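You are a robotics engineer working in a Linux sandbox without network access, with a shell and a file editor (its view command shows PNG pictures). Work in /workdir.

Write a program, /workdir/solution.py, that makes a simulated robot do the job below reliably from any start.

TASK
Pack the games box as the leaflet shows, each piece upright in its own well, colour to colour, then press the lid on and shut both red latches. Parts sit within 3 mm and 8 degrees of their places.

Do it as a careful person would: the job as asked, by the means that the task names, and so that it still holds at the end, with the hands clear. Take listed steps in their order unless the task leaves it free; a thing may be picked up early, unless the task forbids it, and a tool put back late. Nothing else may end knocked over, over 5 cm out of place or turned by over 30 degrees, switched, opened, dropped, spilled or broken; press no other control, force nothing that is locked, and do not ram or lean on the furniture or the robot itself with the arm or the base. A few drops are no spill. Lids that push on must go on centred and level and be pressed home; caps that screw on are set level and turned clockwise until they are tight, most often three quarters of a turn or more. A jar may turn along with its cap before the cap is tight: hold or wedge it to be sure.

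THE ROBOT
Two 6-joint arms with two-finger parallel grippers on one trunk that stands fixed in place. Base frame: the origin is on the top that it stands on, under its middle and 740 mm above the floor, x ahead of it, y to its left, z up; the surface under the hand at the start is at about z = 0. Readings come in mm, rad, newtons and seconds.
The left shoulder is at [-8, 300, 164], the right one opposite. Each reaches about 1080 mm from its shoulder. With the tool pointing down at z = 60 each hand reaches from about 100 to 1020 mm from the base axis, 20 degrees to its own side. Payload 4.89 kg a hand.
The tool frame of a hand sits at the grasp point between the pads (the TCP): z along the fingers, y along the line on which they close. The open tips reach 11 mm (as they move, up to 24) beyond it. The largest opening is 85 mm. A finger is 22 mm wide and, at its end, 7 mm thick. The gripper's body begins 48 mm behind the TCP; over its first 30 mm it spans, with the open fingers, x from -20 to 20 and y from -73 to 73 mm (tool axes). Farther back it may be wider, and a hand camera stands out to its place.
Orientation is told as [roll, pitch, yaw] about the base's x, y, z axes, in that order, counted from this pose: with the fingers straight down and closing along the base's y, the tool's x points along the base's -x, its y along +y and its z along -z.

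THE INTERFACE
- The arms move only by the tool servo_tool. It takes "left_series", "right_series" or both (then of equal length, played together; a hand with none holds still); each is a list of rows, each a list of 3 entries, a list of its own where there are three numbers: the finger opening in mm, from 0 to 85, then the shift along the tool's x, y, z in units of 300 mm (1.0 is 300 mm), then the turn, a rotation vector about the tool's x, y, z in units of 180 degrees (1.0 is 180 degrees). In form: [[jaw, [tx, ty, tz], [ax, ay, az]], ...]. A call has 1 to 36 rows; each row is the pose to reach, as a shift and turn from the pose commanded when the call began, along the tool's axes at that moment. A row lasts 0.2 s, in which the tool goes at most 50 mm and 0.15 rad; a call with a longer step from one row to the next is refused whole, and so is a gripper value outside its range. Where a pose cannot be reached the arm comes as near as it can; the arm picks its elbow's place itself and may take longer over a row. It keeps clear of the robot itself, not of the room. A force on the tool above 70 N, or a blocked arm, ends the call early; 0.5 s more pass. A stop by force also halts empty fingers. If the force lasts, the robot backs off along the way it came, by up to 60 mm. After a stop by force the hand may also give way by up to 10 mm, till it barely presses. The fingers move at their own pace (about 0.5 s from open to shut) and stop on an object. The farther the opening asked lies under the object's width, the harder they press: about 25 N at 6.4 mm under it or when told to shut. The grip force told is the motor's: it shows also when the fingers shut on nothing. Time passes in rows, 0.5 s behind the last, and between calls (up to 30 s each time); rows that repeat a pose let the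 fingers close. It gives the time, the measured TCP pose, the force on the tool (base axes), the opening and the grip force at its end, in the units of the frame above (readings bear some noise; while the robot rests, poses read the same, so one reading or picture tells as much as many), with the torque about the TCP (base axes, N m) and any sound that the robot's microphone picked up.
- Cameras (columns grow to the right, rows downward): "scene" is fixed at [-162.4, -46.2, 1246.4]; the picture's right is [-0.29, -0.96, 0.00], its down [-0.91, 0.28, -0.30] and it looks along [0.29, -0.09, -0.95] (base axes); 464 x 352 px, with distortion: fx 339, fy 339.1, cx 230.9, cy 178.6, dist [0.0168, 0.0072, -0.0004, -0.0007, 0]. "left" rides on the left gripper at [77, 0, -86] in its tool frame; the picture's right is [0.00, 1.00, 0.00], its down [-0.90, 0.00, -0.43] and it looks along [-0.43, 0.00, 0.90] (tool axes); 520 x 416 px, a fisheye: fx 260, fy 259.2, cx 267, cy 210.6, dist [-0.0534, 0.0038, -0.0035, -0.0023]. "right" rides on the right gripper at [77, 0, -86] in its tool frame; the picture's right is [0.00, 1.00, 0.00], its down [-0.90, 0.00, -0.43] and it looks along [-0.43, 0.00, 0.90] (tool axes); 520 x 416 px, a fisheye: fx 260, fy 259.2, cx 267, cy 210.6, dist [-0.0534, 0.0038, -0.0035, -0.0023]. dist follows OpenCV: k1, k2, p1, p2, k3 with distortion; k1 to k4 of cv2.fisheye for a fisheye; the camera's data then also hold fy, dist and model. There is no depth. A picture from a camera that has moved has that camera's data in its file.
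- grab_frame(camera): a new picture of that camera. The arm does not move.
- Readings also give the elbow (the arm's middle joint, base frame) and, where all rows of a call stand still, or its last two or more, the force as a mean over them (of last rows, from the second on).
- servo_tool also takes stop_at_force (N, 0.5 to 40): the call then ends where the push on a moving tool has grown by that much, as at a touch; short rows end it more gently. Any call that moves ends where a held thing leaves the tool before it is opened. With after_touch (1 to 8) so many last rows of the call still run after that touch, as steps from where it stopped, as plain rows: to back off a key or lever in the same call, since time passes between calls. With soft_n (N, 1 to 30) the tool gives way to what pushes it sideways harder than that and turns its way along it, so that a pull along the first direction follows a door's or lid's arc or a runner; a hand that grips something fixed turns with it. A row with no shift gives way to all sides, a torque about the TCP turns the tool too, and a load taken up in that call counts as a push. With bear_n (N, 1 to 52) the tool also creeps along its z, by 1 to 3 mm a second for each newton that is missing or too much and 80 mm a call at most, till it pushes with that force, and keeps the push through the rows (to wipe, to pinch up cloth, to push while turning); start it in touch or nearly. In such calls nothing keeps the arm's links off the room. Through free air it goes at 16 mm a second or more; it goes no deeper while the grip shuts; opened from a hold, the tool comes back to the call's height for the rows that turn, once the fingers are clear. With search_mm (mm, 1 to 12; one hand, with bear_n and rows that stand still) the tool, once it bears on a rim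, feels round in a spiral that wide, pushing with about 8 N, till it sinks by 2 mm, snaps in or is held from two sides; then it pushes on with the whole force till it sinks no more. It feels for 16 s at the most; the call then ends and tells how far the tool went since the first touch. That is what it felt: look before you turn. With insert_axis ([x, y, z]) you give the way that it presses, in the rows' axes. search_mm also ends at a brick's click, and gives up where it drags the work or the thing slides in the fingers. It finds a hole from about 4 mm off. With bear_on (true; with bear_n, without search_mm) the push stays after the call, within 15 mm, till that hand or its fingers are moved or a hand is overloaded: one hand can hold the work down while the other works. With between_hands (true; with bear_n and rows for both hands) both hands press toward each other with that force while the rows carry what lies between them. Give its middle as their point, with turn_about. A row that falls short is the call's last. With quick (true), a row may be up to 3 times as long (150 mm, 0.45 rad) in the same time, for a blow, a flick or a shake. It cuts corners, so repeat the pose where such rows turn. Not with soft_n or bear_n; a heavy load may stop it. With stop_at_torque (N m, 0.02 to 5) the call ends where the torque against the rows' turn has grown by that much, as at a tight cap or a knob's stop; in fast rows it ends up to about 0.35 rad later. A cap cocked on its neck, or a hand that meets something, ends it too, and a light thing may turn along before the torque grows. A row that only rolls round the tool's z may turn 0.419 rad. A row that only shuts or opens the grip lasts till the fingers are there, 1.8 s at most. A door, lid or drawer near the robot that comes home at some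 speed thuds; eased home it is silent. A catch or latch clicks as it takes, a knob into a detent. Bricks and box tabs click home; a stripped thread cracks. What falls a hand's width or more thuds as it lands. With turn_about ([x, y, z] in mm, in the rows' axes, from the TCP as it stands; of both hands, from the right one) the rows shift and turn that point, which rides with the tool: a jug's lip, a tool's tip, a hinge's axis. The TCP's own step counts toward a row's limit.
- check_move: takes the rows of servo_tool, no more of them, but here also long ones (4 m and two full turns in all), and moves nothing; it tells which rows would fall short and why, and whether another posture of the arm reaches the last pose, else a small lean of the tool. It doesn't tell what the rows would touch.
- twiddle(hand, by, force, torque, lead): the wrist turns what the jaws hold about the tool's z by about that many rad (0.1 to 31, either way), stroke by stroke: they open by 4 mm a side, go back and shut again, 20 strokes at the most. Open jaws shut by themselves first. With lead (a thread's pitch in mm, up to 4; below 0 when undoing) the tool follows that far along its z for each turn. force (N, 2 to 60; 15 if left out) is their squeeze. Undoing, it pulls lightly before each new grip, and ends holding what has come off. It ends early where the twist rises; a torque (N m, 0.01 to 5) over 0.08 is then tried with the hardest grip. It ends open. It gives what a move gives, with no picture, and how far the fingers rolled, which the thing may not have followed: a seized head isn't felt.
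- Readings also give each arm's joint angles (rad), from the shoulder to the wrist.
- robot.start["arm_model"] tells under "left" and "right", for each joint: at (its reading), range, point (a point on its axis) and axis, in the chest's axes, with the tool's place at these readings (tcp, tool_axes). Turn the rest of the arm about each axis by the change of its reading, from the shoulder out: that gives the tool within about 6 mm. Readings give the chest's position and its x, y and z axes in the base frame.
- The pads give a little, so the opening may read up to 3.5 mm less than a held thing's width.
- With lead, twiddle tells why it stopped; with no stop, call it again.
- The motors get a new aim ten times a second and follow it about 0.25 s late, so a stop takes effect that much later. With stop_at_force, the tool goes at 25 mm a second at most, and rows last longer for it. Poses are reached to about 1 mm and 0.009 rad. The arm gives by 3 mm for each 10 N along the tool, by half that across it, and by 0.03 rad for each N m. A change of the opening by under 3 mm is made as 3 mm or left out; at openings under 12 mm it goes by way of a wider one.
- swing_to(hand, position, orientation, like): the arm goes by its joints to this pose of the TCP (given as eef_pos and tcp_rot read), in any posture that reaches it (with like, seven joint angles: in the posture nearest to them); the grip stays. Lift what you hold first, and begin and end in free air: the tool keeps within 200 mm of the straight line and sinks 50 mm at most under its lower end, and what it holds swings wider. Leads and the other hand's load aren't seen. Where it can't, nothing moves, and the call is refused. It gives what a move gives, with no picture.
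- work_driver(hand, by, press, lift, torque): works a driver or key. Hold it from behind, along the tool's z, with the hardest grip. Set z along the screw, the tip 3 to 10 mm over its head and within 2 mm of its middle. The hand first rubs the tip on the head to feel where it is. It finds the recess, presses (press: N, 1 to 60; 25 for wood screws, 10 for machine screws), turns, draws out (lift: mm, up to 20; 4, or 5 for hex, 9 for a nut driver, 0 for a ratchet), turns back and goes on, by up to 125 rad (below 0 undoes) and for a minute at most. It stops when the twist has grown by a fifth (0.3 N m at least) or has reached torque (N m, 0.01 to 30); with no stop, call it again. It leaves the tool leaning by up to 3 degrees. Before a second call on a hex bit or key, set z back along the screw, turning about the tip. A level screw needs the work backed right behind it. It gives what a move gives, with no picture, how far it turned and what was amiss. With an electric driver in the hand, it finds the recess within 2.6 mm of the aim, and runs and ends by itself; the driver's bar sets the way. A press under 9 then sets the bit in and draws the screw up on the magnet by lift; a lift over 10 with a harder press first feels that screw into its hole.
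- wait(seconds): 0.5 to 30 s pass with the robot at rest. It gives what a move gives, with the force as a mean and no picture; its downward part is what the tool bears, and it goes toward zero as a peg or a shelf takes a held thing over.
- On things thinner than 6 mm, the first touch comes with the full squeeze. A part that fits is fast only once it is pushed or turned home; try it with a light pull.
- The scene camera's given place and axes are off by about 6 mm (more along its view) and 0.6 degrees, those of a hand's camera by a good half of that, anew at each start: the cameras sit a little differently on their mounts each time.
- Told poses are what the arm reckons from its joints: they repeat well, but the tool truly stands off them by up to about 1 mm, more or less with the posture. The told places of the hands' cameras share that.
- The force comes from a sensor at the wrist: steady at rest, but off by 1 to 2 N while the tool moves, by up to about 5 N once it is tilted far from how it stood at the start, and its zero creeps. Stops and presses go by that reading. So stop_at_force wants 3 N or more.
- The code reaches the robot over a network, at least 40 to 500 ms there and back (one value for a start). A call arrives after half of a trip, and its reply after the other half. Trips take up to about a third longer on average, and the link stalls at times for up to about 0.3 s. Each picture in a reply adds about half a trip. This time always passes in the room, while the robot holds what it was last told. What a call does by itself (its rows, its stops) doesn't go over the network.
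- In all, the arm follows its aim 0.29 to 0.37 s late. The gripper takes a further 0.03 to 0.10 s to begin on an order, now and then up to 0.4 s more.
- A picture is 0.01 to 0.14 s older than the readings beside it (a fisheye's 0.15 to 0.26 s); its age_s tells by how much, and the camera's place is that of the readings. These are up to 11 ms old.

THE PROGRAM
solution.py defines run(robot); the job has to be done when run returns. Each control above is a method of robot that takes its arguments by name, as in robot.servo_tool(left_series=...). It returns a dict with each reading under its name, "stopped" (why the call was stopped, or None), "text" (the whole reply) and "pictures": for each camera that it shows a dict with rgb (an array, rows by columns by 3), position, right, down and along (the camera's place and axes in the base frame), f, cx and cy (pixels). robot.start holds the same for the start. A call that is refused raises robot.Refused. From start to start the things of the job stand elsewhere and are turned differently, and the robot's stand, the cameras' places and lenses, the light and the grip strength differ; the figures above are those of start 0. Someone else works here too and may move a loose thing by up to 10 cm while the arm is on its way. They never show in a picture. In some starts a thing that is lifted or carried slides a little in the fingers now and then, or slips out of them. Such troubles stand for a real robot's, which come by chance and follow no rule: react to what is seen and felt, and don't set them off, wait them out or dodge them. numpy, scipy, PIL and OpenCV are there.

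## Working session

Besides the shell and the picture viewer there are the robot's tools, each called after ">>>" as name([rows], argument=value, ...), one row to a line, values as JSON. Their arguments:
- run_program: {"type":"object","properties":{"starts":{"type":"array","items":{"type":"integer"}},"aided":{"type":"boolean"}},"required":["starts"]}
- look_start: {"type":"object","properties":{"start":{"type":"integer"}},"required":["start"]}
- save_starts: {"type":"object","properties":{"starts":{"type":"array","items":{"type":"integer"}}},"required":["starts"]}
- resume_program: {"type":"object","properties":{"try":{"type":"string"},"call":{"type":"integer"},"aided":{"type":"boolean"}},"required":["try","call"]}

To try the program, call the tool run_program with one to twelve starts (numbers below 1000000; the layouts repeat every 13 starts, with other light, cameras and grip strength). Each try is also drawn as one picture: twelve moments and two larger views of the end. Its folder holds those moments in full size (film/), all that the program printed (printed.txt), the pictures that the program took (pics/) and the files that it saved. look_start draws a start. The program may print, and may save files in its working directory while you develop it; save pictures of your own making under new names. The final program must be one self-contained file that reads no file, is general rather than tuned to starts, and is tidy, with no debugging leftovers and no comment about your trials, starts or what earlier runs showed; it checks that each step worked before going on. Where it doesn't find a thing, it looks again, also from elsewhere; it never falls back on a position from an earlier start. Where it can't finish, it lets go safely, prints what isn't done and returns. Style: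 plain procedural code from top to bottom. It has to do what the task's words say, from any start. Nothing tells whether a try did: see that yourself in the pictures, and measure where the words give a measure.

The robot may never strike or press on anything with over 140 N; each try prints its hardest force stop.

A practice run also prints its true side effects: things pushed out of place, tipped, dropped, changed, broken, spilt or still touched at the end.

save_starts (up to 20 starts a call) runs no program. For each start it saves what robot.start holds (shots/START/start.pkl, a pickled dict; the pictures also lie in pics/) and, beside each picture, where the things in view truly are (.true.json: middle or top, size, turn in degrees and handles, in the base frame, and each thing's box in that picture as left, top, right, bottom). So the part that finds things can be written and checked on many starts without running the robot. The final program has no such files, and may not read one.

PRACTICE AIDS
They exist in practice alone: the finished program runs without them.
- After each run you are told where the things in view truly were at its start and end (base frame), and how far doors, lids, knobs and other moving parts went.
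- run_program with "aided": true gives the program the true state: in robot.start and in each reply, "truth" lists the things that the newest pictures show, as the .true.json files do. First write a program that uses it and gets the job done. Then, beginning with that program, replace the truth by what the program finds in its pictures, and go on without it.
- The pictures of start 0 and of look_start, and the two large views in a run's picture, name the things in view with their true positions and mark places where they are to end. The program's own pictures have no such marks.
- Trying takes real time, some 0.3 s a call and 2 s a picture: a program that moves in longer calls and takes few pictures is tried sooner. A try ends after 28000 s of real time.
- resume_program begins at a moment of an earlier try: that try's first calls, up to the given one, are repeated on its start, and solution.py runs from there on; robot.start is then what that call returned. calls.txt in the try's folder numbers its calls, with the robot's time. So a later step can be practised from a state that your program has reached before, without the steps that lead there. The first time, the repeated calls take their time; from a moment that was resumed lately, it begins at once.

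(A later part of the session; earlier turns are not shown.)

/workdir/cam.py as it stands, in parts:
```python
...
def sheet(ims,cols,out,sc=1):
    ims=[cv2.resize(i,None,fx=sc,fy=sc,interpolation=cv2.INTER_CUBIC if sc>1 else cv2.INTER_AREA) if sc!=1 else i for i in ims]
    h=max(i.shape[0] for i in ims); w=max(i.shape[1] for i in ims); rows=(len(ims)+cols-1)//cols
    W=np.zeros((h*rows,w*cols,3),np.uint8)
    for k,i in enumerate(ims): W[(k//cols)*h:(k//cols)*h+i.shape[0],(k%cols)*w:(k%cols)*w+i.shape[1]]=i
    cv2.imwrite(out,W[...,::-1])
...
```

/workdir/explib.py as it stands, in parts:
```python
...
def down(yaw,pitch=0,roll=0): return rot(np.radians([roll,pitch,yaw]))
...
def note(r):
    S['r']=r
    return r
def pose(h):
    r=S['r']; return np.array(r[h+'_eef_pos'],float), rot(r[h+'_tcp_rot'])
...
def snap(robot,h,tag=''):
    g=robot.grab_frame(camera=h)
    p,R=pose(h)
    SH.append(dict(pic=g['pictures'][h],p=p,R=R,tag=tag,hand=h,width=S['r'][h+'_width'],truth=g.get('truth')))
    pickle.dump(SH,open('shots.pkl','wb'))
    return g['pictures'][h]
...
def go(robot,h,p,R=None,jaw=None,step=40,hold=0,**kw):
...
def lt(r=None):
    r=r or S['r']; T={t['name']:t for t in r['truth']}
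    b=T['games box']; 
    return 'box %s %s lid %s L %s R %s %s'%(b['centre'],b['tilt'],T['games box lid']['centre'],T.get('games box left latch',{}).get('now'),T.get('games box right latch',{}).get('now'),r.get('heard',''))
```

```bash
cd /workdir; ls; echo; cat explib.py; echo ------; cat cam.py; echo -----; cat m2.py
```

```text
cam.py
explib.py
m1.py
m2.py
m3.py
m4.npy
pics
runs
shots
solution.py
start0
up.py
v

import numpy as np, cv2, time, pickle, json
from scipy.spatial.transform import Rotation as Rot
R0=np.diag([-1.,1.,-1.])
def rot(rpy): return Rot.from_euler('xyz',rpy).as_matrix()@R0
def down(yaw,pitch=0,roll=0): return rot(np.radians([roll,pitch,yaw]))
S={}
def note(r):
    S['r']=r
    return r
def pose(h):
    r=S['r']; return np.array(r[h+'_eef_pos'],float), rot(r[h+'_tcp_rot'])
def move(robot,h,p,R=None,jaw=None,step=40,hold=0,**kw):
    p0,Ra=pose(h)
    if R is None: R=Ra
    if jaw is None: jaw=S.get(h+'jaw',85)
    S[h+'jaw']=jaw
    d=Ra.T@(np.array(p,float)-p0); w=Rot.from_matrix(Ra.T@R).as_rotvec()
    n=int(max(1,np.ceil(np.linalg.norm(d)/step),np.ceil(np.linalg.norm(w)/0.14)))
    rows=[[jaw,list(d*k/n/300),list(w*k/n/np.pi)] for k in range(1,n+1)]
    rows+= [rows[-1]]*hold
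    t=time.time()
    r=note(robot.servo_tool(**{h+'_series':rows},**kw))
    q,Rq=pose(h)
    print('move',h,np.round(p,1),'->',q,r[h+'_tcp_rot'],'w',r[h+'_width'],'F',r[h+'_wrist_force'],'T',r[h+'_ft_torque'],r['stopped'],'clk',r['clock'],list(r['pictures']),'%.1f'%(time.time()-t))
    return r
SH=[]
def snap(robot,h,tag=''):
    g=robot.grab_frame(camera=h)
    p,R=pose(h)
    SH.append(dict(pic=g['pictures'][h],p=p,R=R,tag=tag,hand=h,width=S['r'][h+'_width'],truth=g.get('truth')))
    pickle.dump(SH,open('shots.pkl','wb'))
    return g['pictures'][h]
CAM=np.array([77,0,-86.])
def look(robot,h,target,yaw,pitch,dist,tag='',off=0):
    # camera axis (turned by off degrees) through target
    R=Rot.from_euler('z',yaw,degrees=True).as_matrix()@down(0,pitch)
    a=np.radians(25.4+off)
    ax=R@np.array([-np.sin(a),0,np.cos(a)])
    p=np.array(target,float)-ax*dist-R@CAM
    move(robot,h,p,R,hold=2)
    return snap(robot,h,tag)
def rel(robot,h,rows,**kw):
    r=note(robot.servo_tool(**{h+'_series':rows},**kw))
    print('rel',rows[-1],'->',r[h+'_eef_pos'],r[h+'_tcp_rot'],'w',r[h+'_width'],'g',r[h+'_gripper_force'],'F',r[h+'_wrist_force'],r['stopped'],r['clock'])
    return r
def park(robot,h):
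    s=1 if h=='left' else -1
    b=np.array([60,420.*s]); p,R=pose(h)
    a0=np.arctan2(p[1]-b[1],p[0]-b[0]); y0=S['r'][h+'_tcp_rot'][2]
    move(robot,h,[p[0],p[1],360])
    for a in np.linspace(a0,s*np.radians(135),5)[1:]:
        move(robot,h,[b[0]+450*np.cos(a),b[1]+450*np.sin(a),360],down(np.degrees(y0+a-a0)),step=48)
    print(S['r'][h+'_joint angles'])
def check(robot,h,pts):
    p0,Ra=pose(h)
    rows=[[85,list(Ra.T@(np.array(p,float)-p0)/300),list(Rot.from_matrix(Ra.T@R).as_rotvec()/np.pi)] for p,R in pts]
    r=robot.check_move(**{h+'_series':rows})
    print('CHECK',[list(p) for p,R in pts],{k:v for k,v in r.items() if k not in('truth','pictures')})
def lean(yaw,p): return Rot.from_euler('z',yaw,degrees=True).as_matrix()@down(0,p)
def tr(r=None):
    r=r or S['r']
    print('   T',[(t['name'][-11:],t['centre'],t.get('now',(t.get('yaw'),t.get('tilt')))) for t in r['truth'] if t['name'].startswith('games box') and 'leaf' not in t['name']],{k:v for k,v in r.items() if 'sound' in k or 'hear' in k})
def go(robot,h,p,R=None,jaw=None,step=40,hold=0,**kw):
    p0,Ra=S.get(h+'cmd') or pose(h)
    if R is None: R=Ra
    if jaw is None: jaw=S.get(h+'jaw',85)
    S[h+'jaw']=jaw
    d=Ra.T@(np.array(p,float)-p0); w=Rot.from_matrix(Ra.T@R).as_rotvec()
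    n=int(max(1,np.ceil(np.linalg.norm(d)/step),np.ceil(np.linalg.norm(w)/0.14)))
    rows=[[jaw,list(d*k/n/300),list(w*k/n/np.pi)] for k in range(1,n+1)]
    rows+= [rows[-1]]*hold
    r=note(robot.servo_tool(**{h+'_series':rows},**kw))
    S[h+'cmd']=None if r['stopped'] else (np.array(p,float),R)
    extra=[l for l in r['text'].split('\n') if not l.startswith(('left','right','chest','clock','stopped'))]
    print('go',np.round(p,1),'->',r[h+'_eef_pos'],'w',r[h+'_width'],r[h+'_gripper_force'],'F',r[h+'_wrist_force'],(r['stopped'] or '')[:70],extra)
    return r
def lt(r=None):
    r=r or S['r']; T={t['name']:t for t in r['truth']}
    b=T['games box']; 
    return 'box %s %s lid %s L %s R %s %s'%(b['centre'],b['tilt'],T['games box lid']['centre'],T.get('games box left latch',{}).get('now'),T.get('games box right latch',{}).get('now'),r.get('heard',''))
------
import numpy as np, cv2, pickle
def axes(pic): return np.array([pic['right'],pic['down'],pic['along']],float)
def project(pic,P):
    q=(np.asarray(P,float)-pic['position'])@axes(pic).T
    r=np.hypot(q[...,0],q[...,1])+1e-9; t=np.arctan2(r,q[...,2]); k=pic['dist']; t2=t*t
    d=t*(1+t2*(k[0]+t2*(k[1]+t2*(k[2]+t2*k[3]))))/r
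    return np.stack([pic['f']*d*q[...,0]+pic['cx'],pic['fy']*d*q[...,1]+pic['cy']],-1)
def rays(pic,uv):
    uv=np.asarray(uv,float); x=(uv[...,0]-pic['cx'])/pic['f']; y=(uv[...,1]-pic['cy'])/pic['fy']
    d=np.hypot(x,y)+1e-9; t=d.copy(); k=pic['dist']
    for _ in range(8):
        t2=t*t; t=d/(1+t2*(k[0]+t2*(k[1]+t2*(k[2]+t2*k[3]))))
    s=np.sin(t)/d
    return np.stack([x*s,y*s,np.cos(t)],-1)@axes(pic)
def onz(pic,uv,z):
    r=rays(pic,uv); return pic['position']+r*((z-pic['position'][2])/r[...,2:3])
def plane(pic,o,ex,ey,w,h,res):
    xs=np.arange(-w,w+1e-6,res); ys=np.arange(h,-h-1e-6,-res)
    P=np.array(o,float)+xs[None,:,None]*np.array(ex,float)+ys[:,None,None]*np.array(ey,float)
    uv=project(pic,P).astype(np.float32)
    return cv2.remap(pic['rgb'],uv[...,0],uv[...,1],cv2.INTER_CUBIC)
def grid(im,w,h,res,step=10):
    im=im.copy()
    for x in range(-int(w//step)*step,int(w)+1,step):
        for y in range(-int(h//step)*step,int(h)+1,step):
            u,v=int(round((x+w)/res)),int(round((h-y)/res))
            cv2.drawMarker(im,(u,v),(0,255,255) if x and y else (255,0,255),cv2.MARKER_CROSS,5 if (x%50 or y%50) else 11,1)
    return im
def sheet(ims,cols,out,sc=1):
    ims=[cv2.resize(i,None,fx=sc,fy=sc,interpolation=cv2.INTER_CUBIC if sc>1 else cv2.INTER_AREA) if sc!=1 else i for i in ims]
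    h=max(i.shape[0] for i in ims); w=max(i.shape[1] for i in ims); rows=(len(ims)+cols-1)//cols
    W=np.zeros((h*rows,w*cols,3),np.uint8)
    for k,i in enumerate(ims): W[(k//cols)*h:(k//cols)*h+i.shape[0],(k%cols)*w:(k%cols)*w+i.shape[1]]=i
    cv2.imwrite(out,W[...,::-1])
from scipy.spatial.transform import Rotation as Rot
def corr(pic,m):
    A=axes(pic); q=dict(pic); q['position']=pic['position']+m[:3]@A
    B=Rot.from_rotvec(m[3:6]).as_matrix().T@A
    q['right'],q['down'],q['along']=B; return q
-----
from cam import *
from scipy.optimize import least_squares
from scipy.spatial.transform import Rotation as Rot
from scipy.ndimage import gaussian_filter1d
S=pickle.load(open('runs/004_start4/shots.pkl','rb'))
def corr(pic,m):
    A=axes(pic); q=dict(pic); q['position']=pic['position']+m[:3]@A
    B=Rot.from_rotvec(m[3:6]).as_matrix().T@A
    q['right'],q['down'],q['along']=B; return q
names=['red','yellow','green','blue','orange','purple','timer','shaker']
geo=dict(red=[-67,-48,11,15.2],yellow=[-22.3,-48,11,15.2],green=[22.3,-48,11,15.2],blue=[67,-48,11,15.2],orange=[-45.5,0,14,18.2],purple=[45.5,0,14,18.2],timer=[-70,46,12.7],shaker=[68,44,17.7],dieA=[-83,0,11.8,11.8],dieB=[83,0,11.8,11.8],card=[-3,45,32,8.8])
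col=dict(red=(150,40,40),yellow=(170,135,30),green=(40,110,50),blue=(40,60,130),orange=(170,90,30),purple=(85,45,120))
keys=list(geo); g0=np.concatenate([geo[k] for k in keys]).astype(float)
def model(g):
    P=[];N=[];W=[];i=0
    for k in keys:
        v=g[i:i+len(geo[k])]; i+=len(geo[k])
        if k in names:
            t=np.linspace(0,2*np.pi,32,endpoint=False); n=np.c_[np.cos(t),np.sin(t)]
            P.append(v[:2]+v[2]*n);N.append(n);W.append(np.ones((32,3))/3)
            if k in col:
                w=np.log([150,120,80])-np.log(col[k]); w-=w.mean(); w/=np.linalg.norm(w)
                P.append(v[:2]+v[3]*n);N.append(n);W.append(np.tile(w,(32,1)))
        else:
            for n in np.array([[1,0],[-1,0],[0,1],[0,-1]]):
                t=np.linspace(-.7,.7,8)[:,None]*n[::-1]+n
                P.append(v[:2]+t*v[2:4]);N.append(np.tile(n,(8,1)));W.append(np.ones((8,3))/3)
    return np.vstack(P),np.vstack(N),np.vstack(W)
def world(P,x):
    c,s=np.cos(x[2]),np.sin(x[2]); return np.c_[P@np.array([[c,s],[-s,c]])+x[:2],np.full(len(P),x[3])]
idx=[1,2,3,4,5,7,8,9,6]
x=np.r_[np.zeros(6),492,-285,np.radians(-53.7),16,g0,np.zeros(3*len(idx))]
ng=len(g0)
def cam(j,x):
    q=corr(S[idx[j]]['pic'],x[:6]); q['position']=q['position']+x[10+ng+3*j:13+ng+3*j]; return q
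for it,rng in enumerate((6,4,3,2,2,2,2)):
    obs=[]
    P,N,W=model(x[10:10+ng])
    for j,i in enumerate(idx):
        q=cam(j,x); T=np.c_[-N[:,1],N[:,0]]
        u=project(q,world(P,x[6:10])); t=project(q,world(P+.1*T,x[6:10]))-u; nn=project(q,world(P+.1*N,x[6:10]))-u
        n=np.c_[t[:,1],-t[:,0]]; n/=np.linalg.norm(n,axis=1)[:,None]; n*=np.sign((n*nn).sum(1))[:,None]
        s=np.arange(-rng-1,rng+1.01,.25); uv=(u[:,None]+s[None,:,None]*n[:,None]).astype(np.float32)
        im=S[i]['pic']['rgb'].astype(np.float32)
        pr=cv2.remap(im,uv[...,0],uv[...,1],cv2.INTER_CUBIC)
        lum=W.sum(1)>.5
        f=np.where(lum[:,None],pr.mean(2)/(pr.mean(2).max(1,keepdims=True)+5),(np.log(np.maximum(pr,0)+20)*W[:,None]).sum(2))
        d=gaussian_filter1d(f,2.5,axis=1,order=1,mode='nearest')*4
        k=d[:,4:-4].argmax(1)+4; r=np.arange(len(k)); a,b,c=d[r,k-1],d[r,k],d[r,k+1]
        off=s[k]+.25*np.clip(.5*(a-c)/(a-2*b+c-1e-9),-1,1)
        ok=(b>.06)&(b>=a)&(b>=c)&(pr.mean(2).max(1)>70)
        obs.append((u+off[:,None]*n,n,ok,np.clip(b/.15,0,1)))
    def res(x):
        P,N,W=model(x[10:10+ng]); Q=world(P,x[6:10])
        out=[(((project(cam(j,x),Q)-o[0])*o[1]).sum(1)*o[3])[o[2]] for j,o in enumerate(obs)]
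        g=x[10:10+ng]
        return np.concatenate(out+[x[:3]/30,x[3:6]*5,(g-g0)*(.05 if it>1 else 5),x[10+ng:]*1.0,[10*(g[16]+g[20]),10*(g[17]+g[21]),10*(g[17]-g[21])]])
    r=least_squares(res,x,loss='soft_l1',f_scale=.3,x_scale='jac'); x=r.x
    print(it,np.round(x[:3],2),np.round(np.degrees(x[3:6]),2),np.round(x[6:8],2),np.degrees(x[8]).round(2),x[9].round(2),np.median(abs(r.fun)).round(3),len(r.fun))
i=10
for k in keys: print(k,x[i:i+len(geo[k])].round(2)); i+=len(geo[k])
print(x[10+ng:].reshape(-1,3).round(2))
np.save('m4.npy',x)
```

```bash
cd /workdir; sed -n '/^def run/,$p' solution.py; ls runs; cat runs/010_start4/printed.txt | head -80
```

```text
def run(robot):
    note(robot.start); h='left'; S['leftjaw']=20
    robot.grab_frame(camera='scene')
    note(robot.wait(seconds=0.5))
    R=down(-90)
    P=[(33,-26),(28,-26),(27,-19),(25,-12),(22.5,-5)]
    for a in range(10,91,10):
        P.append((22*np.cos(np.radians(a))+0.5,-5+26*np.sin(np.radians(a))))
    u,v=P[-1]
    P+=[(u-2,v),(u-4,v),(u+5,v)]
    def st(u,v):
        with contextlib.redirect_stdout(io.StringIO()):
            r=go(robot,h,[277,256+u+11,38+v+24],R,hold=1)
        print('%.1f %.1f'%(u,v),np.round(pose(h)[0]-[277,267,62],1)[1:],r['left_wrist_force'],lt())
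    for u,v in P: st(u,v)
    b=[t for t in S['r']['truth'] if t['name']=='games box'][0]['centre']
    go(robot,'right',[277,b[1]-70,150],down(90),jaw=0)
    go(robot,'right',[277,b[1]-70,92])
    go(robot,'right',[277,b[1]-70,76],step=4)
    st(u+5,v-4)
    for k in range(-2,12): st(u-4-k*1.5,v-4)
    st(u+5,v)
    robot.grab_frame(camera='scene')
    go(robot,h,[277,256+20,130],R,hold=1,jaw=85)
    snap(robot,h)
002_start4
003_start4
004_start4
005_start4
006_start4
007_start4
008_start4
009_start4
010_start4
33.0 -26.0 [ 33.2 -26.7] [-0.2, -0.1, 0.1] box [277.0, 119.0, 29.0] 0 lid [277.0, 118.0, 55.0] L 118.3 R 118.5 
28.0 -26.0 [ 28.2 -26.8] [-0.6, 0.8, -0.2] box [277.0, 117.0, 29.0] 0 lid [278.0, 116.0, 55.0] L 118.8 R 118.5 
27.0 -19.0 [ 27.3 -19.4] [-0.5, -0.4, -1.0] box [277.0, 116.0, 29.0] 0 lid [278.0, 116.0, 55.0] L 108.6 R 118.5 
25.0 -12.0 [ 25.2 -12.4] [-0.1, 0.2, -0.6] box [277.0, 116.0, 29.0] 0 lid [277.0, 115.0, 55.0] L 97.9 R 118.5 
22.5 -5.0 [23. -5.] [-0.3, -0.1, -0.9] box [277.0, 115.0, 29.0] 0 lid [277.0, 115.0, 55.0] L 86.8 R 118.5 
22.2 -0.5 [22.2 -1. ] [-0.3, 0.1, -0.6] box [277.0, 115.0, 29.0] 0 lid [278.0, 114.0, 55.0] L 84.4 R 118.5 
21.2 3.9 [21.4  3.3] [0.0, -0.1, -1.0] box [277.0, 114.0, 29.0] 0 lid [278.0, 114.0, 55.0] L 80.3 R 118.6 
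19.6 8.0 [20.3  7.8] [-0.5, 0.0, -0.9] box [277.0, 114.0, 29.0] 0 lid [278.0, 113.0, 55.0] L 75.5 R 118.6 
17.4 11.7 [18.2 10.9] [-0.8, 0.6, -0.6] box [277.0, 113.0, 29.0] 0 lid [278.0, 113.0, 55.0] L 71.1 R 118.6 
14.6 14.9 [15. 14.] [-0.1, 0.6, -0.9] box [277.0, 111.0, 29.0] 0 lid [278.0, 111.0, 55.0] L 67.1 R 118.6 
11.5 17.5 [11.9 17.2] [-0.2, 0.4, -0.3] box [278.0, 110.0, 29.0] 0 lid [278.0, 110.0, 55.0] L 63.4 R 118.6 
8.0 19.4 [ 8.1 18.7] [-0.4, 1.1, 0.0] box [278.0, 106.0, 29.0] 0 lid [278.0, 106.0, 55.0] L 64.6 R 118.6 
4.3 20.6 [ 5.3 19.8] [-0.7, 0.8, 0.5] box [278.0, 104.0, 29.0] 0 lid [278.0, 104.0, 55.0] L 65.6 R 118.7 
0.5 21.0 [ 1.1 20.9] [-0.7, 1.1, 0.0] box [278.0, 100.0, 29.0] 0 lid [278.0, 100.0, 55.0] L 65.5 R 118.7 
-1.5 21.0 [-0.8 21. ] [-0.4, 1.1, 0.2] box [278.0, 98.0, 29.0] 0 lid [278.0, 98.0, 55.0] L 65.9 R 118.7 
-3.5 21.0 [-2.9 19.9] [-0.7, 0.5, 0.0] box [278.0, 95.0, 29.0] 0 lid [278.0, 95.0, 55.0] L 69.4 R 118.7 
5.5 21.0 [ 5.5 20. ] [-0.4, -0.8, -0.4] box [278.0, 95.0, 29.0] 0 lid [278.0, 95.0, 55.0] L 69.4 R 118.8 
go [277.  25. 150.] -> [277.1, 25.0, 149.1] w 0.0 33.3 F [-0.2, -0.8, 0.6]  []
go [277.  25.  92.] -> [276.3, 25.0, 92.5] w 0.0 33.3 F [0.0, 0.2, 0.7]  []
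go [277.  25.  76.] -> [276.5, 25.0, 84.1] w 0.0 30.9 F [-4.1, -4.2, 22.6]  []
10.5 17.0 [11.1 16.4] [-0.4, 0.0, 0.0] box [278.0, 96.0, 29.0] 0 lid [278.0, 95.0, 54.0] L 69.4 R 118.8 
4.5 17.0 [ 5.3 16.4] [-0.3, -0.1, -0.3] box [278.0, 96.0, 29.0] 0 lid [279.0, 95.0, 54.0] L 69.4 R 118.8 
3.0 17.0 [ 3.3 16.4] [-0.2, -0.2, -0.4] box [278.0, 96.0, 29.0] 0 lid [279.0, 96.0, 54.0] L 69.4 R 118.8 
1.5 17.0 [ 2.1 16.4] [-0.5, 0.4, -0.4] box [278.0, 96.0, 29.0] 0 lid [279.0, 96.0, 54.0] L 69.5 R 118.9 
0.0 17.0 [ 0.3 16.4] [-0.4, 0.1, -0.3] box [278.0, 96.0, 29.0] 0 lid [279.0, 96.0, 54.0] L 69.5 R 118.9 
-1.5 17.0 [-0.6 16.5] [-0.4, 0.6, -0.4] box [279.0, 96.0, 29.0] 0 lid [279.0, 96.0, 54.0] L 69.4 R 118.9 
-3.0 17.0 [-2.2 17.9] [-0.6, 4.1, 2.9] box [279.0, 96.0, 29.0] 0 lid [279.0, 96.0, 54.0] L 65.6 R 119.0 
-4.5 17.0 [-3.  18.7] [0.7, 5.4, 4.7] box [279.0, 96.0, 29.0] 0 lid [279.0, 96.0, 54.0] L 63.4 R 119.0 
-6.0 17.0 [-3.5 19. ] [0.2, 6.9, 6.0] box [279.0, 96.0, 29.0] 0 lid [279.0, 96.0, 54.0] L 62.6 R 119.0 
-7.5 17.0 [-5.1 20. ] [-1.5, 9.9, 9.8] box [279.0, 96.0, 29.0] 0 lid [279.0, 95.0, 54.0] L 59.2 R 119.0 
-9.0 17.0 [-6.1 20.7] [-2.1, 11.3, 11.9] box [279.0, 95.0, 29.0] 0 lid [279.0, 95.0, 54.0] L 56.9 R 119.1 
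-10.5 17.0 [-7.6 21.7] [-3.0, 11.7, 13.8] box [279.0, 95.0, 29.0] 0 lid [279.0, 95.0, 54.0] L 53.3 R 119.1 
-12.0 17.0 [-9.4 22.6] [-4.0, 11.8, 16.5] box [279.0, 95.0, 29.0] 0 lid [279.0, 95.0, 54.0] L 49.5 R 119.1 
-13.5 17.0 [-11.2  23.8] [-2.3, 11.4, 19.6] box [279.0, 95.0, 29.0] 0 lid [279.0, 95.0, 54.0] L 44.7 R 119.1 
-15.0 17.0 [-12.4  24.4] [-1.8, 10.7, 20.4] box [279.0, 95.0, 29.0] 0 lid [279.0, 95.0, 54.0] L 42.0 R 119.2 
10.5 21.0 [10.6 20.3] [-0.3, -1.0, 0.0] box [279.0, 95.0, 29.0] 0 lid [279.0, 95.0, 54.0] L 55.1 R 119.2 
go [277 276 130] -> [276.9, 276.8, 129.8] w 85.2 0.1 F [0.0, -0.3, -0.5]  []
```

```bash
cd /workdir; ls v shots/4 shots/4/pics runs/010_start4 runs/010_start4/pics; python3 -c "
import json
t=json.load(open('shots/4/pics/000_scene.true.json'))
print(json.dumps(t)[:6000])"
```

```text
runs/010_start4:
calls.txt
film
film.png
pics
printed.txt
shots.pkl
solution.py

runs/010_start4/pics:
048_scene.json
048_scene.png
093_scene.json
093_scene.png
095_left.json
095_left.png

shots/4:
pics
start.pkl

shots/4/pics:
000_left.json
000_left.png
000_left.true.json
000_right.json
000_right.png
000_right.true.json
000_scene.json
000_scene.png
000_scene.true.json

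v:
a.png
b.png
sc0.png
sc12.png
sc4.png
sc8.png
{"time_s": 0.0, "things": [{"name": "games box", "centre": [276.0, 120.0, 29.0], "size": [260.0, 184.0, 58.0], "yaw": -90.0, "tilt": 0, "foot_top_z": [0.0, 58.0], "box": [127, 143, 237, 221]}, {"name": "wooden insert", "centre": [530.0, -213.0, 19.0], "size": [209.0, 140.0, 38.0], "yaw": -55.0, "tilt": 0, "foot_top_z": [0.0, 38.0], "box": [276, 85, 360, 152]}, {"name": "pawn", "centre": [231.0, -183.0, 20.0], "size": [20.0, 20.0, 41.0], "yaw": 109.0, "tilt": 0, "foot_top_z": [0.0, 41.0], "box": [293, 213, 302, 223]}, {"name": "pawn", "centre": [200.0, -73.0, 20.0], "size": [20.0, 20.0, 41.0], "yaw": -31.0, "tilt": 0, "foot_top_z": [0.0, 41.0], "box": [250, 219, 257, 229]}, {"name": "pawn", "centre": [66.0, -42.0, 20.0], "size": [20.0, 20.0, 41.0], "yaw": 0.0, "tilt": 0, "foot_top_z": [0.0, 41.0], "box": [230, 270, 238, 280]}, {"name": "pawn", "centre": [144.0, -49.0, 20.0], "size": [20.0, 20.0, 41.0], "yaw": 98.0, "tilt": 0, "foot_top_z": [0.0, 41.0], "box": [237, 240, 245, 249]}, {"name": "die", "centre": [96.0, 138.0, 11.0], "size": [22.0, 22.0, 22.0], "yaw": -3.0, "tilt": 0, "foot_top_z": [0.0, 22.0], "box": [159, 247, 170, 259]}, {"name": "counter tub", "centre": [273.0, -268.0, 17.0], "size": [27.0, 27.0, 34.0], "yaw": -15.0, "tilt": 0, "foot_top_z": [0.0, 34.0], "box": [325, 200, 339, 213]}, {"name": "die", "centre": [29.0, -132.0, 11.0], "size": [22.0, 22.0, 22.0], "yaw": -55.0, "tilt": 0, "foot_top_z": [0.0, 22.0], "box": [263, 289, 275, 302]}, {"name": "counter tub", "centre": [94.0, 87.0, 17.0], "size": [27.0, 27.0, 34.0], "yaw": -65.0, "tilt": 0, "foot_top_z": [0.0, 34.0], "box": [178, 249, 190, 262]}, {"name": "sand timer", "centre": [404.0, 145.0, 21.0], "size": [24.0, 24.0, 42.0], "yaw": 77.0, "tilt": 0, "foot_top_z":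 [0.0, 42.0], "box": [178, 132, 188, 146]}, {"name": "card pack", "centre": [43.0, -230.0, 21.0], "size": [62.0, 16.0, 42.0], "yaw": -86.0, "tilt": 0, "foot_top_z": [0.0, 42.0], "box": [296, 290, 315, 299]}, {"name": "dice shaker", "centre": [342.0, -121.0, 20.0], "size": [34.0, 34.0, 40.0], "yaw": -142.0, "tilt": 0, "foot_top_z": [0.0, 40.0], "box": [271, 166, 285, 183]}, {"name": "games box lid", "centre": [310.0, 425.0, 10.0], "size": [268.0, 192.0, 19.0], "yaw": -178.0, "tilt": 0, "foot_top_z": [0.0, 19.0], "box": [29, 111, 117, 208]}, {"name": "games box leaflet", "centre": [564.0, 172.0, 133.0], "size": [420.0, 193.0, 265.0], "yaw": -90.0, "tilt": 0, "foot_top_z": [0.0, 265.0], "box": [91, 2, 267, 130]}, {"name": "games box left latch", "centre": [276.0, 272.0, 32.0], "handles": [[276.0, 278.0, 27.0]], "moves": "turns", "axis": [-1.0, 0.0, 0.0], "pivot": [276.0, 257.0, 38.0], "now": 118.0, "shut_open": [0.0, 120.0], "box": [116, 158, 135, 193]}]}
```

View /workdir/start0/pics/000_left.png

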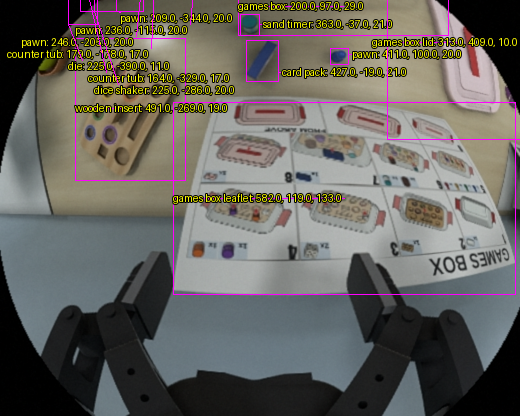

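```bash
cd /workdir; cat > t1.py <<'E'
from cam import *
S=pickle.load(open('runs/004_start4/shots.pkl','rb'))
for i in range(18,23): print(i,S[i]['tag'],S[i]['pic']['position'].round(0) if hasattr(S[i]['pic']['position'],'round') else S[i]['pic']['position'],np.round(S[i]['pic']['along'],2))
S2=pickle.load(open('runs/010_start4/shots.pkl','rb'))
sheet([S[i]['pic']['rgb'] for i in range(18,23)]+[S2[0]['pic']['rgb']],3,'v/a.png',1.1)
E
python3 t1.py
```

```text
18 latch [207. -24. 190.] [ 0.43 -0.   -0.9 ]
19 latch [102. -24. 144.] [ 0.87 -0.   -0.49]
20 latch [275.  48. 199.] [ 0.01 -0.43 -0.9 ]
21 latch [449. -24. 143.] [-0.87 -0.   -0.5 ]
22 latch [344. -25. 189.] [-0.43  0.01 -0.9 ]
```

View /workdir/v/a.png

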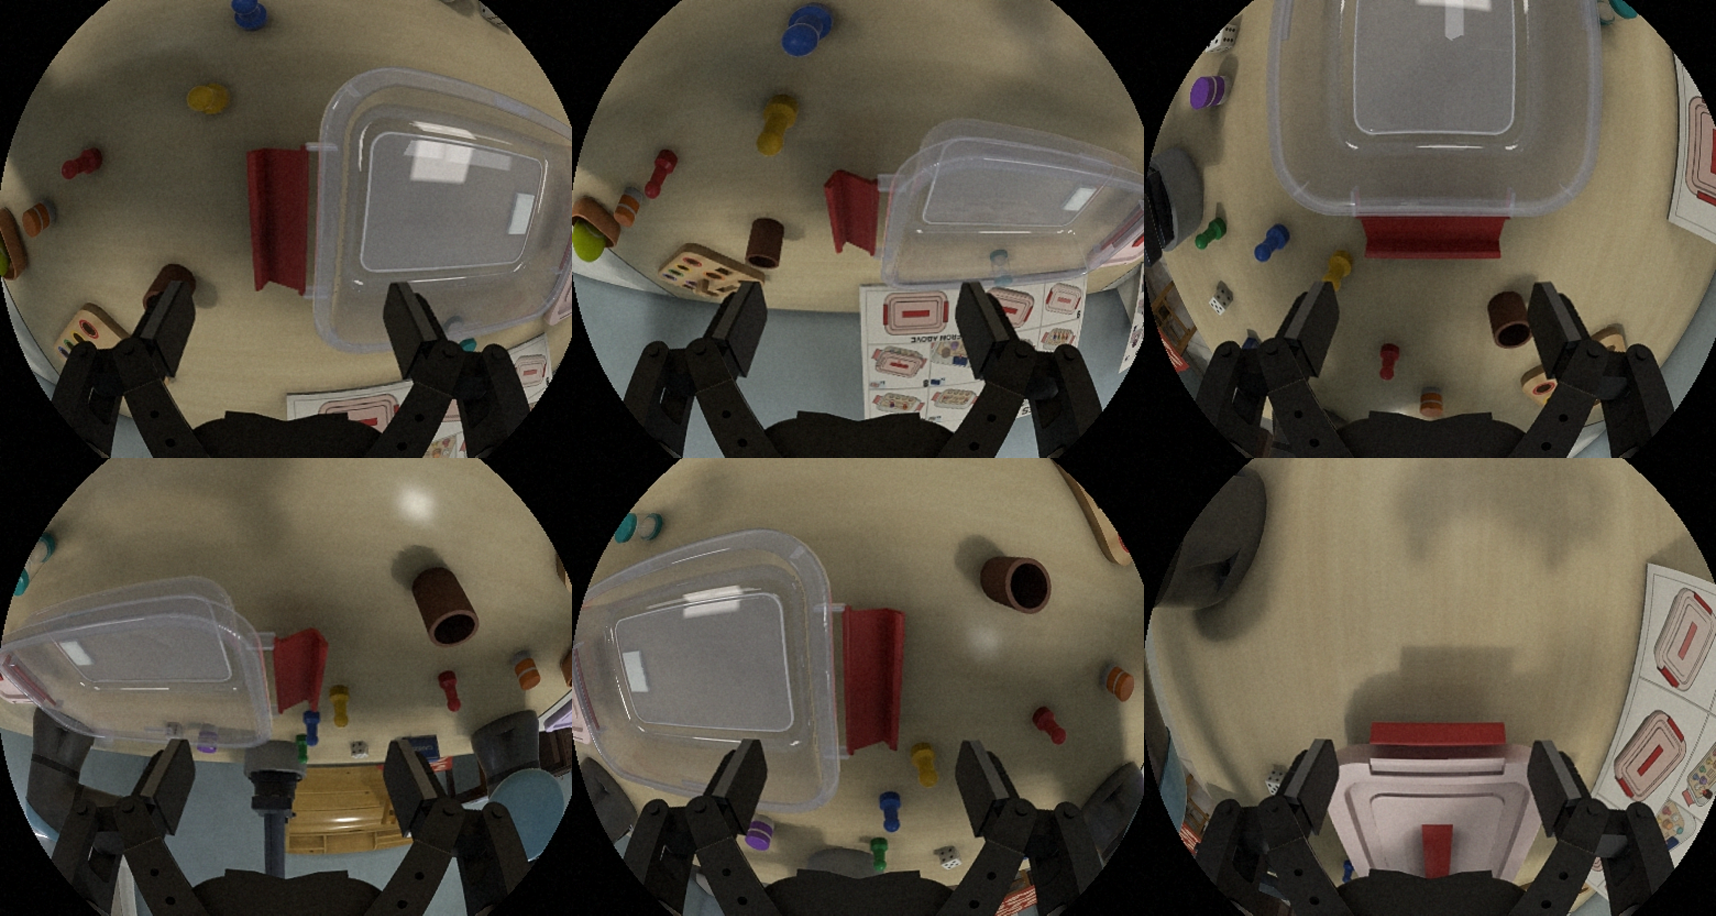

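```bash
cd /workdir; cat > e11.py <<'E'
import contextlib, io
def both(robot,T,jaw,hold=1,**kw):
    ser={}
    n=1
    D={}
    for h,(p,R) in T.items():
        p0,Ra=S.get(h+'cmd') or pose(h)
        d=Ra.T@(np.array(p,float)-p0); w=Rot.from_matrix(Ra.T@R).as_rotvec(); D[h]=(d,w)
        n=int(max(n,np.ceil(np.linalg.norm(d)/40),np.ceil(np.linalg.norm(w)/0.14)))
    for h,(d,w) in D.items():
        rows=[[jaw,list(d*k/n/300),list(w*k/n/np.pi)] for k in range(1,n+1)]
        ser[h+'_series']=rows+[rows[-1]]*hold
    r=note(robot.servo_tool(**ser,**kw))
    for h,(p,R) in T.items(): S[h+'cmd']=None if r['stopped'] else (np.array(p,float),R)
    return r
def run(robot):
    note(robot.start); S['leftjaw']=20
    robot.grab_frame(camera='scene')
    note(robot.wait(seconds=0.5))
    RL=down(-90); RR=down(90)
    go(robot,'right',[277,119-137-11-36,150],RR,jaw=20)
    def st(u,v):
        r=both(robot,{'left':([277,256+u+11,38+v+24],RL),'right':([277,-18-u-11,38+v+24],RR)},20)
        print('%.1f %.1f'%(u,v),np.round(pose('left')[0]-[277,267,62],1)[1:],np.round((pose('right')[0]-[277,-29,62])*[1,-1,1],1)[1:],r['left_wrist_force'],r['right_wrist_force'],lt(),r['stopped'])
    st(36,-33)
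    v=-33
    for th in list(range(118,20,-10))+[20,15,10,5,0,-4,-8,-12]:
        t=np.radians(th)
        u=max(25*np.sin(t)-15*np.cos(t),25*np.sin(t))+1.5
        if th<118: v+=1.25*max(0,(u+up)/2)*np.radians(tp-th)
        up,tp=u,th
        st(u,v)
    st(8,v)
    robot.grab_frame(camera='scene')
    go(robot,'right',[277,-100,200],jaw=85)
    go(robot,'left',[277,256+20,130],RL,hold=1,jaw=85)
    snap(robot,'left')
E
cat explib.py e11.py > solution.py
```

```text
(no output)
```

>>> resume_program(try="007_start4", call=37, aided=true)

```text
start 4: the program ran to its end; ended at 77 s after 27 calls; force stops 0; side effects: none; picture: runs/011_start4/film.png
truly, at the start (base frame, mm): games box middle [276.0, 120.0, 29.0], turned -90.0 degrees; wooden insert middle [530.0, -213.0, 19.0], turned -55.0 degrees; pawn middle [231.0, -183.0, 20.0], turned 109.0 degrees; pawn middle [200.0, -73.0, 20.0], turned -31.0 degrees; pawn middle [66.0, -42.0, 20.0], turned 0.0 degrees; pawn middle [144.0, -49.0, 20.0], turned 98.0 degrees; die middle [96.0, 138.0, 11.0], turned -3.0 degrees; counter tub middle [273.0, -268.0, 17.0], turned -15.0 degrees; die middle [29.0, -132.0, 11.0], turned -55.0 degrees; counter tub middle [94.0, 87.0, 17.0], turned -65.0 degrees; sand timer middle [404.0, 145.0, 21.0], turned 77.0 degrees; card pack middle [43.0, -230.0, 21.0], turned -86.0 degrees; dice shaker middle [342.0, -121.0, 20.0], turned -142.0 degrees; games box lid middle [310.0, 425.0, 10.0], turned -178.0 degrees; games box leaflet middle [564.0, 172.0, 133.0], turned -90.0 degrees; games box left latch middle [276.0, 272.0, 32.0], turned to 118.0 degrees (shut 0.0, open 120.0)
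truly, at the end (base frame, mm): wooden insert middle [530.0, -213.0, 19.0], turned -55.0 degrees; pawn middle [231.0, -183.0, 20.0], turned 109.0 degrees; pawn middle [200.0, -73.0, 20.0], turned -31.0 degrees; pawn middle [66.0, -42.0, 20.0], turned 0.0 degrees; pawn middle [144.0, -49.0, 20.0], turned 98.0 degrees; die middle [96.0, 138.0, 11.0], turned -3.0 degrees; counter tub middle [273.0, -268.0, 17.0], turned -15.0 degrees; die middle [29.0, -132.0, 11.0], turned -55.0 degrees; counter tub middle [94.0, 87.0, 17.0], turned -65.0 degrees; sand timer middle [404.0, 145.0, 21.0], turned 77.0 degrees; card pack middle [43.0, -230.0, 21.0], turned -86.0 degrees; dice shaker middle [342.0, -121.0, 20.0], turned -142.0 degrees; games box lid middle [278.0, 118.0, 55.0], turned 90.0 degrees; games box left latch middle [278.0, 253.0, 54.0], turned to -0.0 degrees (shut 0.0, open 120.0); games box right latch middle [277.0, -16.0, 54.0], turned to -0.0 degrees (shut 0.0, open 120.0); games box leaflet middle [564.0, 172.0, 133.0], turned -90.0 degrees
truly, parts that move: games box left latch turns from 0 (shut) to 120 (open) degrees: 118 at the start, -0 to 118.4 on the way, -0 at the end; games box right latch turns from 0 (shut) to 120 (open) degrees: 118.5 at the start, -0 to 118.5 on the way, -0 at the end
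.8] box [277.0, 119.0, 29.0] 0 lid [278.0, 118.0, 55.0] L 100.0 R 95.5  None
26.5 -14.1 [ 26.6 -12.5] [ 26.9 -13.4] [-0.1, 0.3, -0.7] [-0.4, 0.2, 0.0] box [277.0, 119.0, 29.0] 0 lid [277.0, 119.0, 55.0] L 90.1 R 86.2  None
26.0 -8.3 [26.4 -6.7] [26.1 -8.6] [0.2, 0.7, -0.9] [-0.1, -1.6, -0.2] box [277.0, 119.0, 29.0] 0 lid [277.0, 119.0, 55.0] L 80.3 R 77.2  None
24.7 -2.8 [24.6 -1.3] [24.7 -2.1] [-0.6, 0.9, -0.7] [-0.2, 0.0, 0.1] box [277.0, 118.0, 29.0] 0 lid [277.0, 118.0, 55.0] L 69.6 R 64.0  None
22.7 2.4 [22.7  3.4] [22.6  3.1] [-0.4, -0.1, -1.0] [-0.1, -0.2, -0.4] box [277.0, 118.0, 29.0] 0 lid [278.0, 118.0, 55.0] L 59.5 R 54.4  None
20.1 7.0 [20.4  8.9] [20.7  6.9] [-0.4, 0.2, -0.5] [0.2, 0.2, -0.1] box [277.0, 118.0, 29.0] 0 lid [278.0, 118.0, 55.0] L 51.3 R 48.3  None
16.9 11.0 [16.6 12.3] [17.2 11.2] [-0.5, 0.3, -0.5] [-0.7, -0.7, 0.0] box [277.0, 118.0, 29.0] 0 lid [278.0, 118.0, 55.0] L 39.5 R 36.5  None
13.2 14.3 [13.4 15.7] [13.4 14.2] [0.1, 0.1, -0.5] [-0.3, -0.6, -0.1] box [277.0, 118.0, 29.0] 0 lid [278.0, 118.0, 55.0] L 30.3 R 26.3  None
10.1 16.4 [ 9.9 17.9] [10.3 16.5] [-0.4, 0.5, -0.8] [-0.2, -0.5, 0.3] box [277.0, 118.0, 29.0] 0 lid [278.0, 118.0, 55.0] L 21.7 R 18.6  None
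8.0 17.4 [ 8. 19.] [ 8.2 17.4] [-0.3, 0.3, -0.4] [-0.1, -0.3, 0.2] box [277.0, 118.0, 29.0] 0 lid [278.0, 118.0, 55.0] L 17.1 R 13.7  None
5.8 18.1 [ 5.9 19.6] [ 6.2 18.6] [-0.1, 0.2, -0.5] [0.0, -0.4, 0.6] box [277.0, 118.0, 29.0] 0 lid [278.0, 118.0, 55.0] L 12.1 R 9.0  None
3.7 18.6 [ 4.2 19.5] [ 3.8 18.5] [-0.6, 1.7, -0.3] [-0.1, -2.2, 0.7] box [277.0, 119.0, 29.0] 0 lid [278.0, 119.0, 55.0] L 6.6 R 6.0  None
1.5 18.9 [ 1.3 20.6] [ 1.8 19.2] [-0.4, -0.3, -0.6] [-0.2, -0.9, -0.1] box [277.0, 119.0, 29.0] 0 lid [278.0, 118.0, 55.0] L 0.7 R -0.0  None
-0.2 19.0 [ 1.  20.6] [ 1.1 19.3] [-0.8, 6.0, -0.1] [0.1, -5.7, 1.0] box [277.0, 119.0, 29.0] 0 lid [278.0, 119.0, 55.0] L -0.0 R -0.0  None
-2.0 19.0 [ 0.8 20.7] [ 1.  19.4] [-0.3, 11.0, 0.0] [-0.5, -10.3, 2.6] box [277.0, 119.0, 29.0] 0 lid [278.0, 119.0, 55.0] L -0.0 R -0.0  None
-3.7 19.0 [ 0.7 20.7] [ 0.9 19.4] [-0.8, 18.0, 0.5] [-0.8, -17.6, 4.1] box [278.0, 119.0, 29.0] 0 lid [278.0, 118.0, 55.0] L -0.0 R -0.0  None
8.0 19.0 [ 7.6 20.5] [ 7.9 19.4] [-0.4, -0.8, -0.1] [-1.0, 0.9, 0.7] box [277.0, 119.0, 29.0] 0 lid [278.0, 118.0, 55.0] L -0.0 R -0.0  None
go [ 277 -100  200] -> [276.8, -100.5, 200.4] w 85.2 0.1 F [-0.1, 0.1, 0.2]  []
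go [277 276 130] -> [276.6, 275.7, 131.9] w 84.8 0.1 F [-0.5, -0.4, -0.9]  []
```

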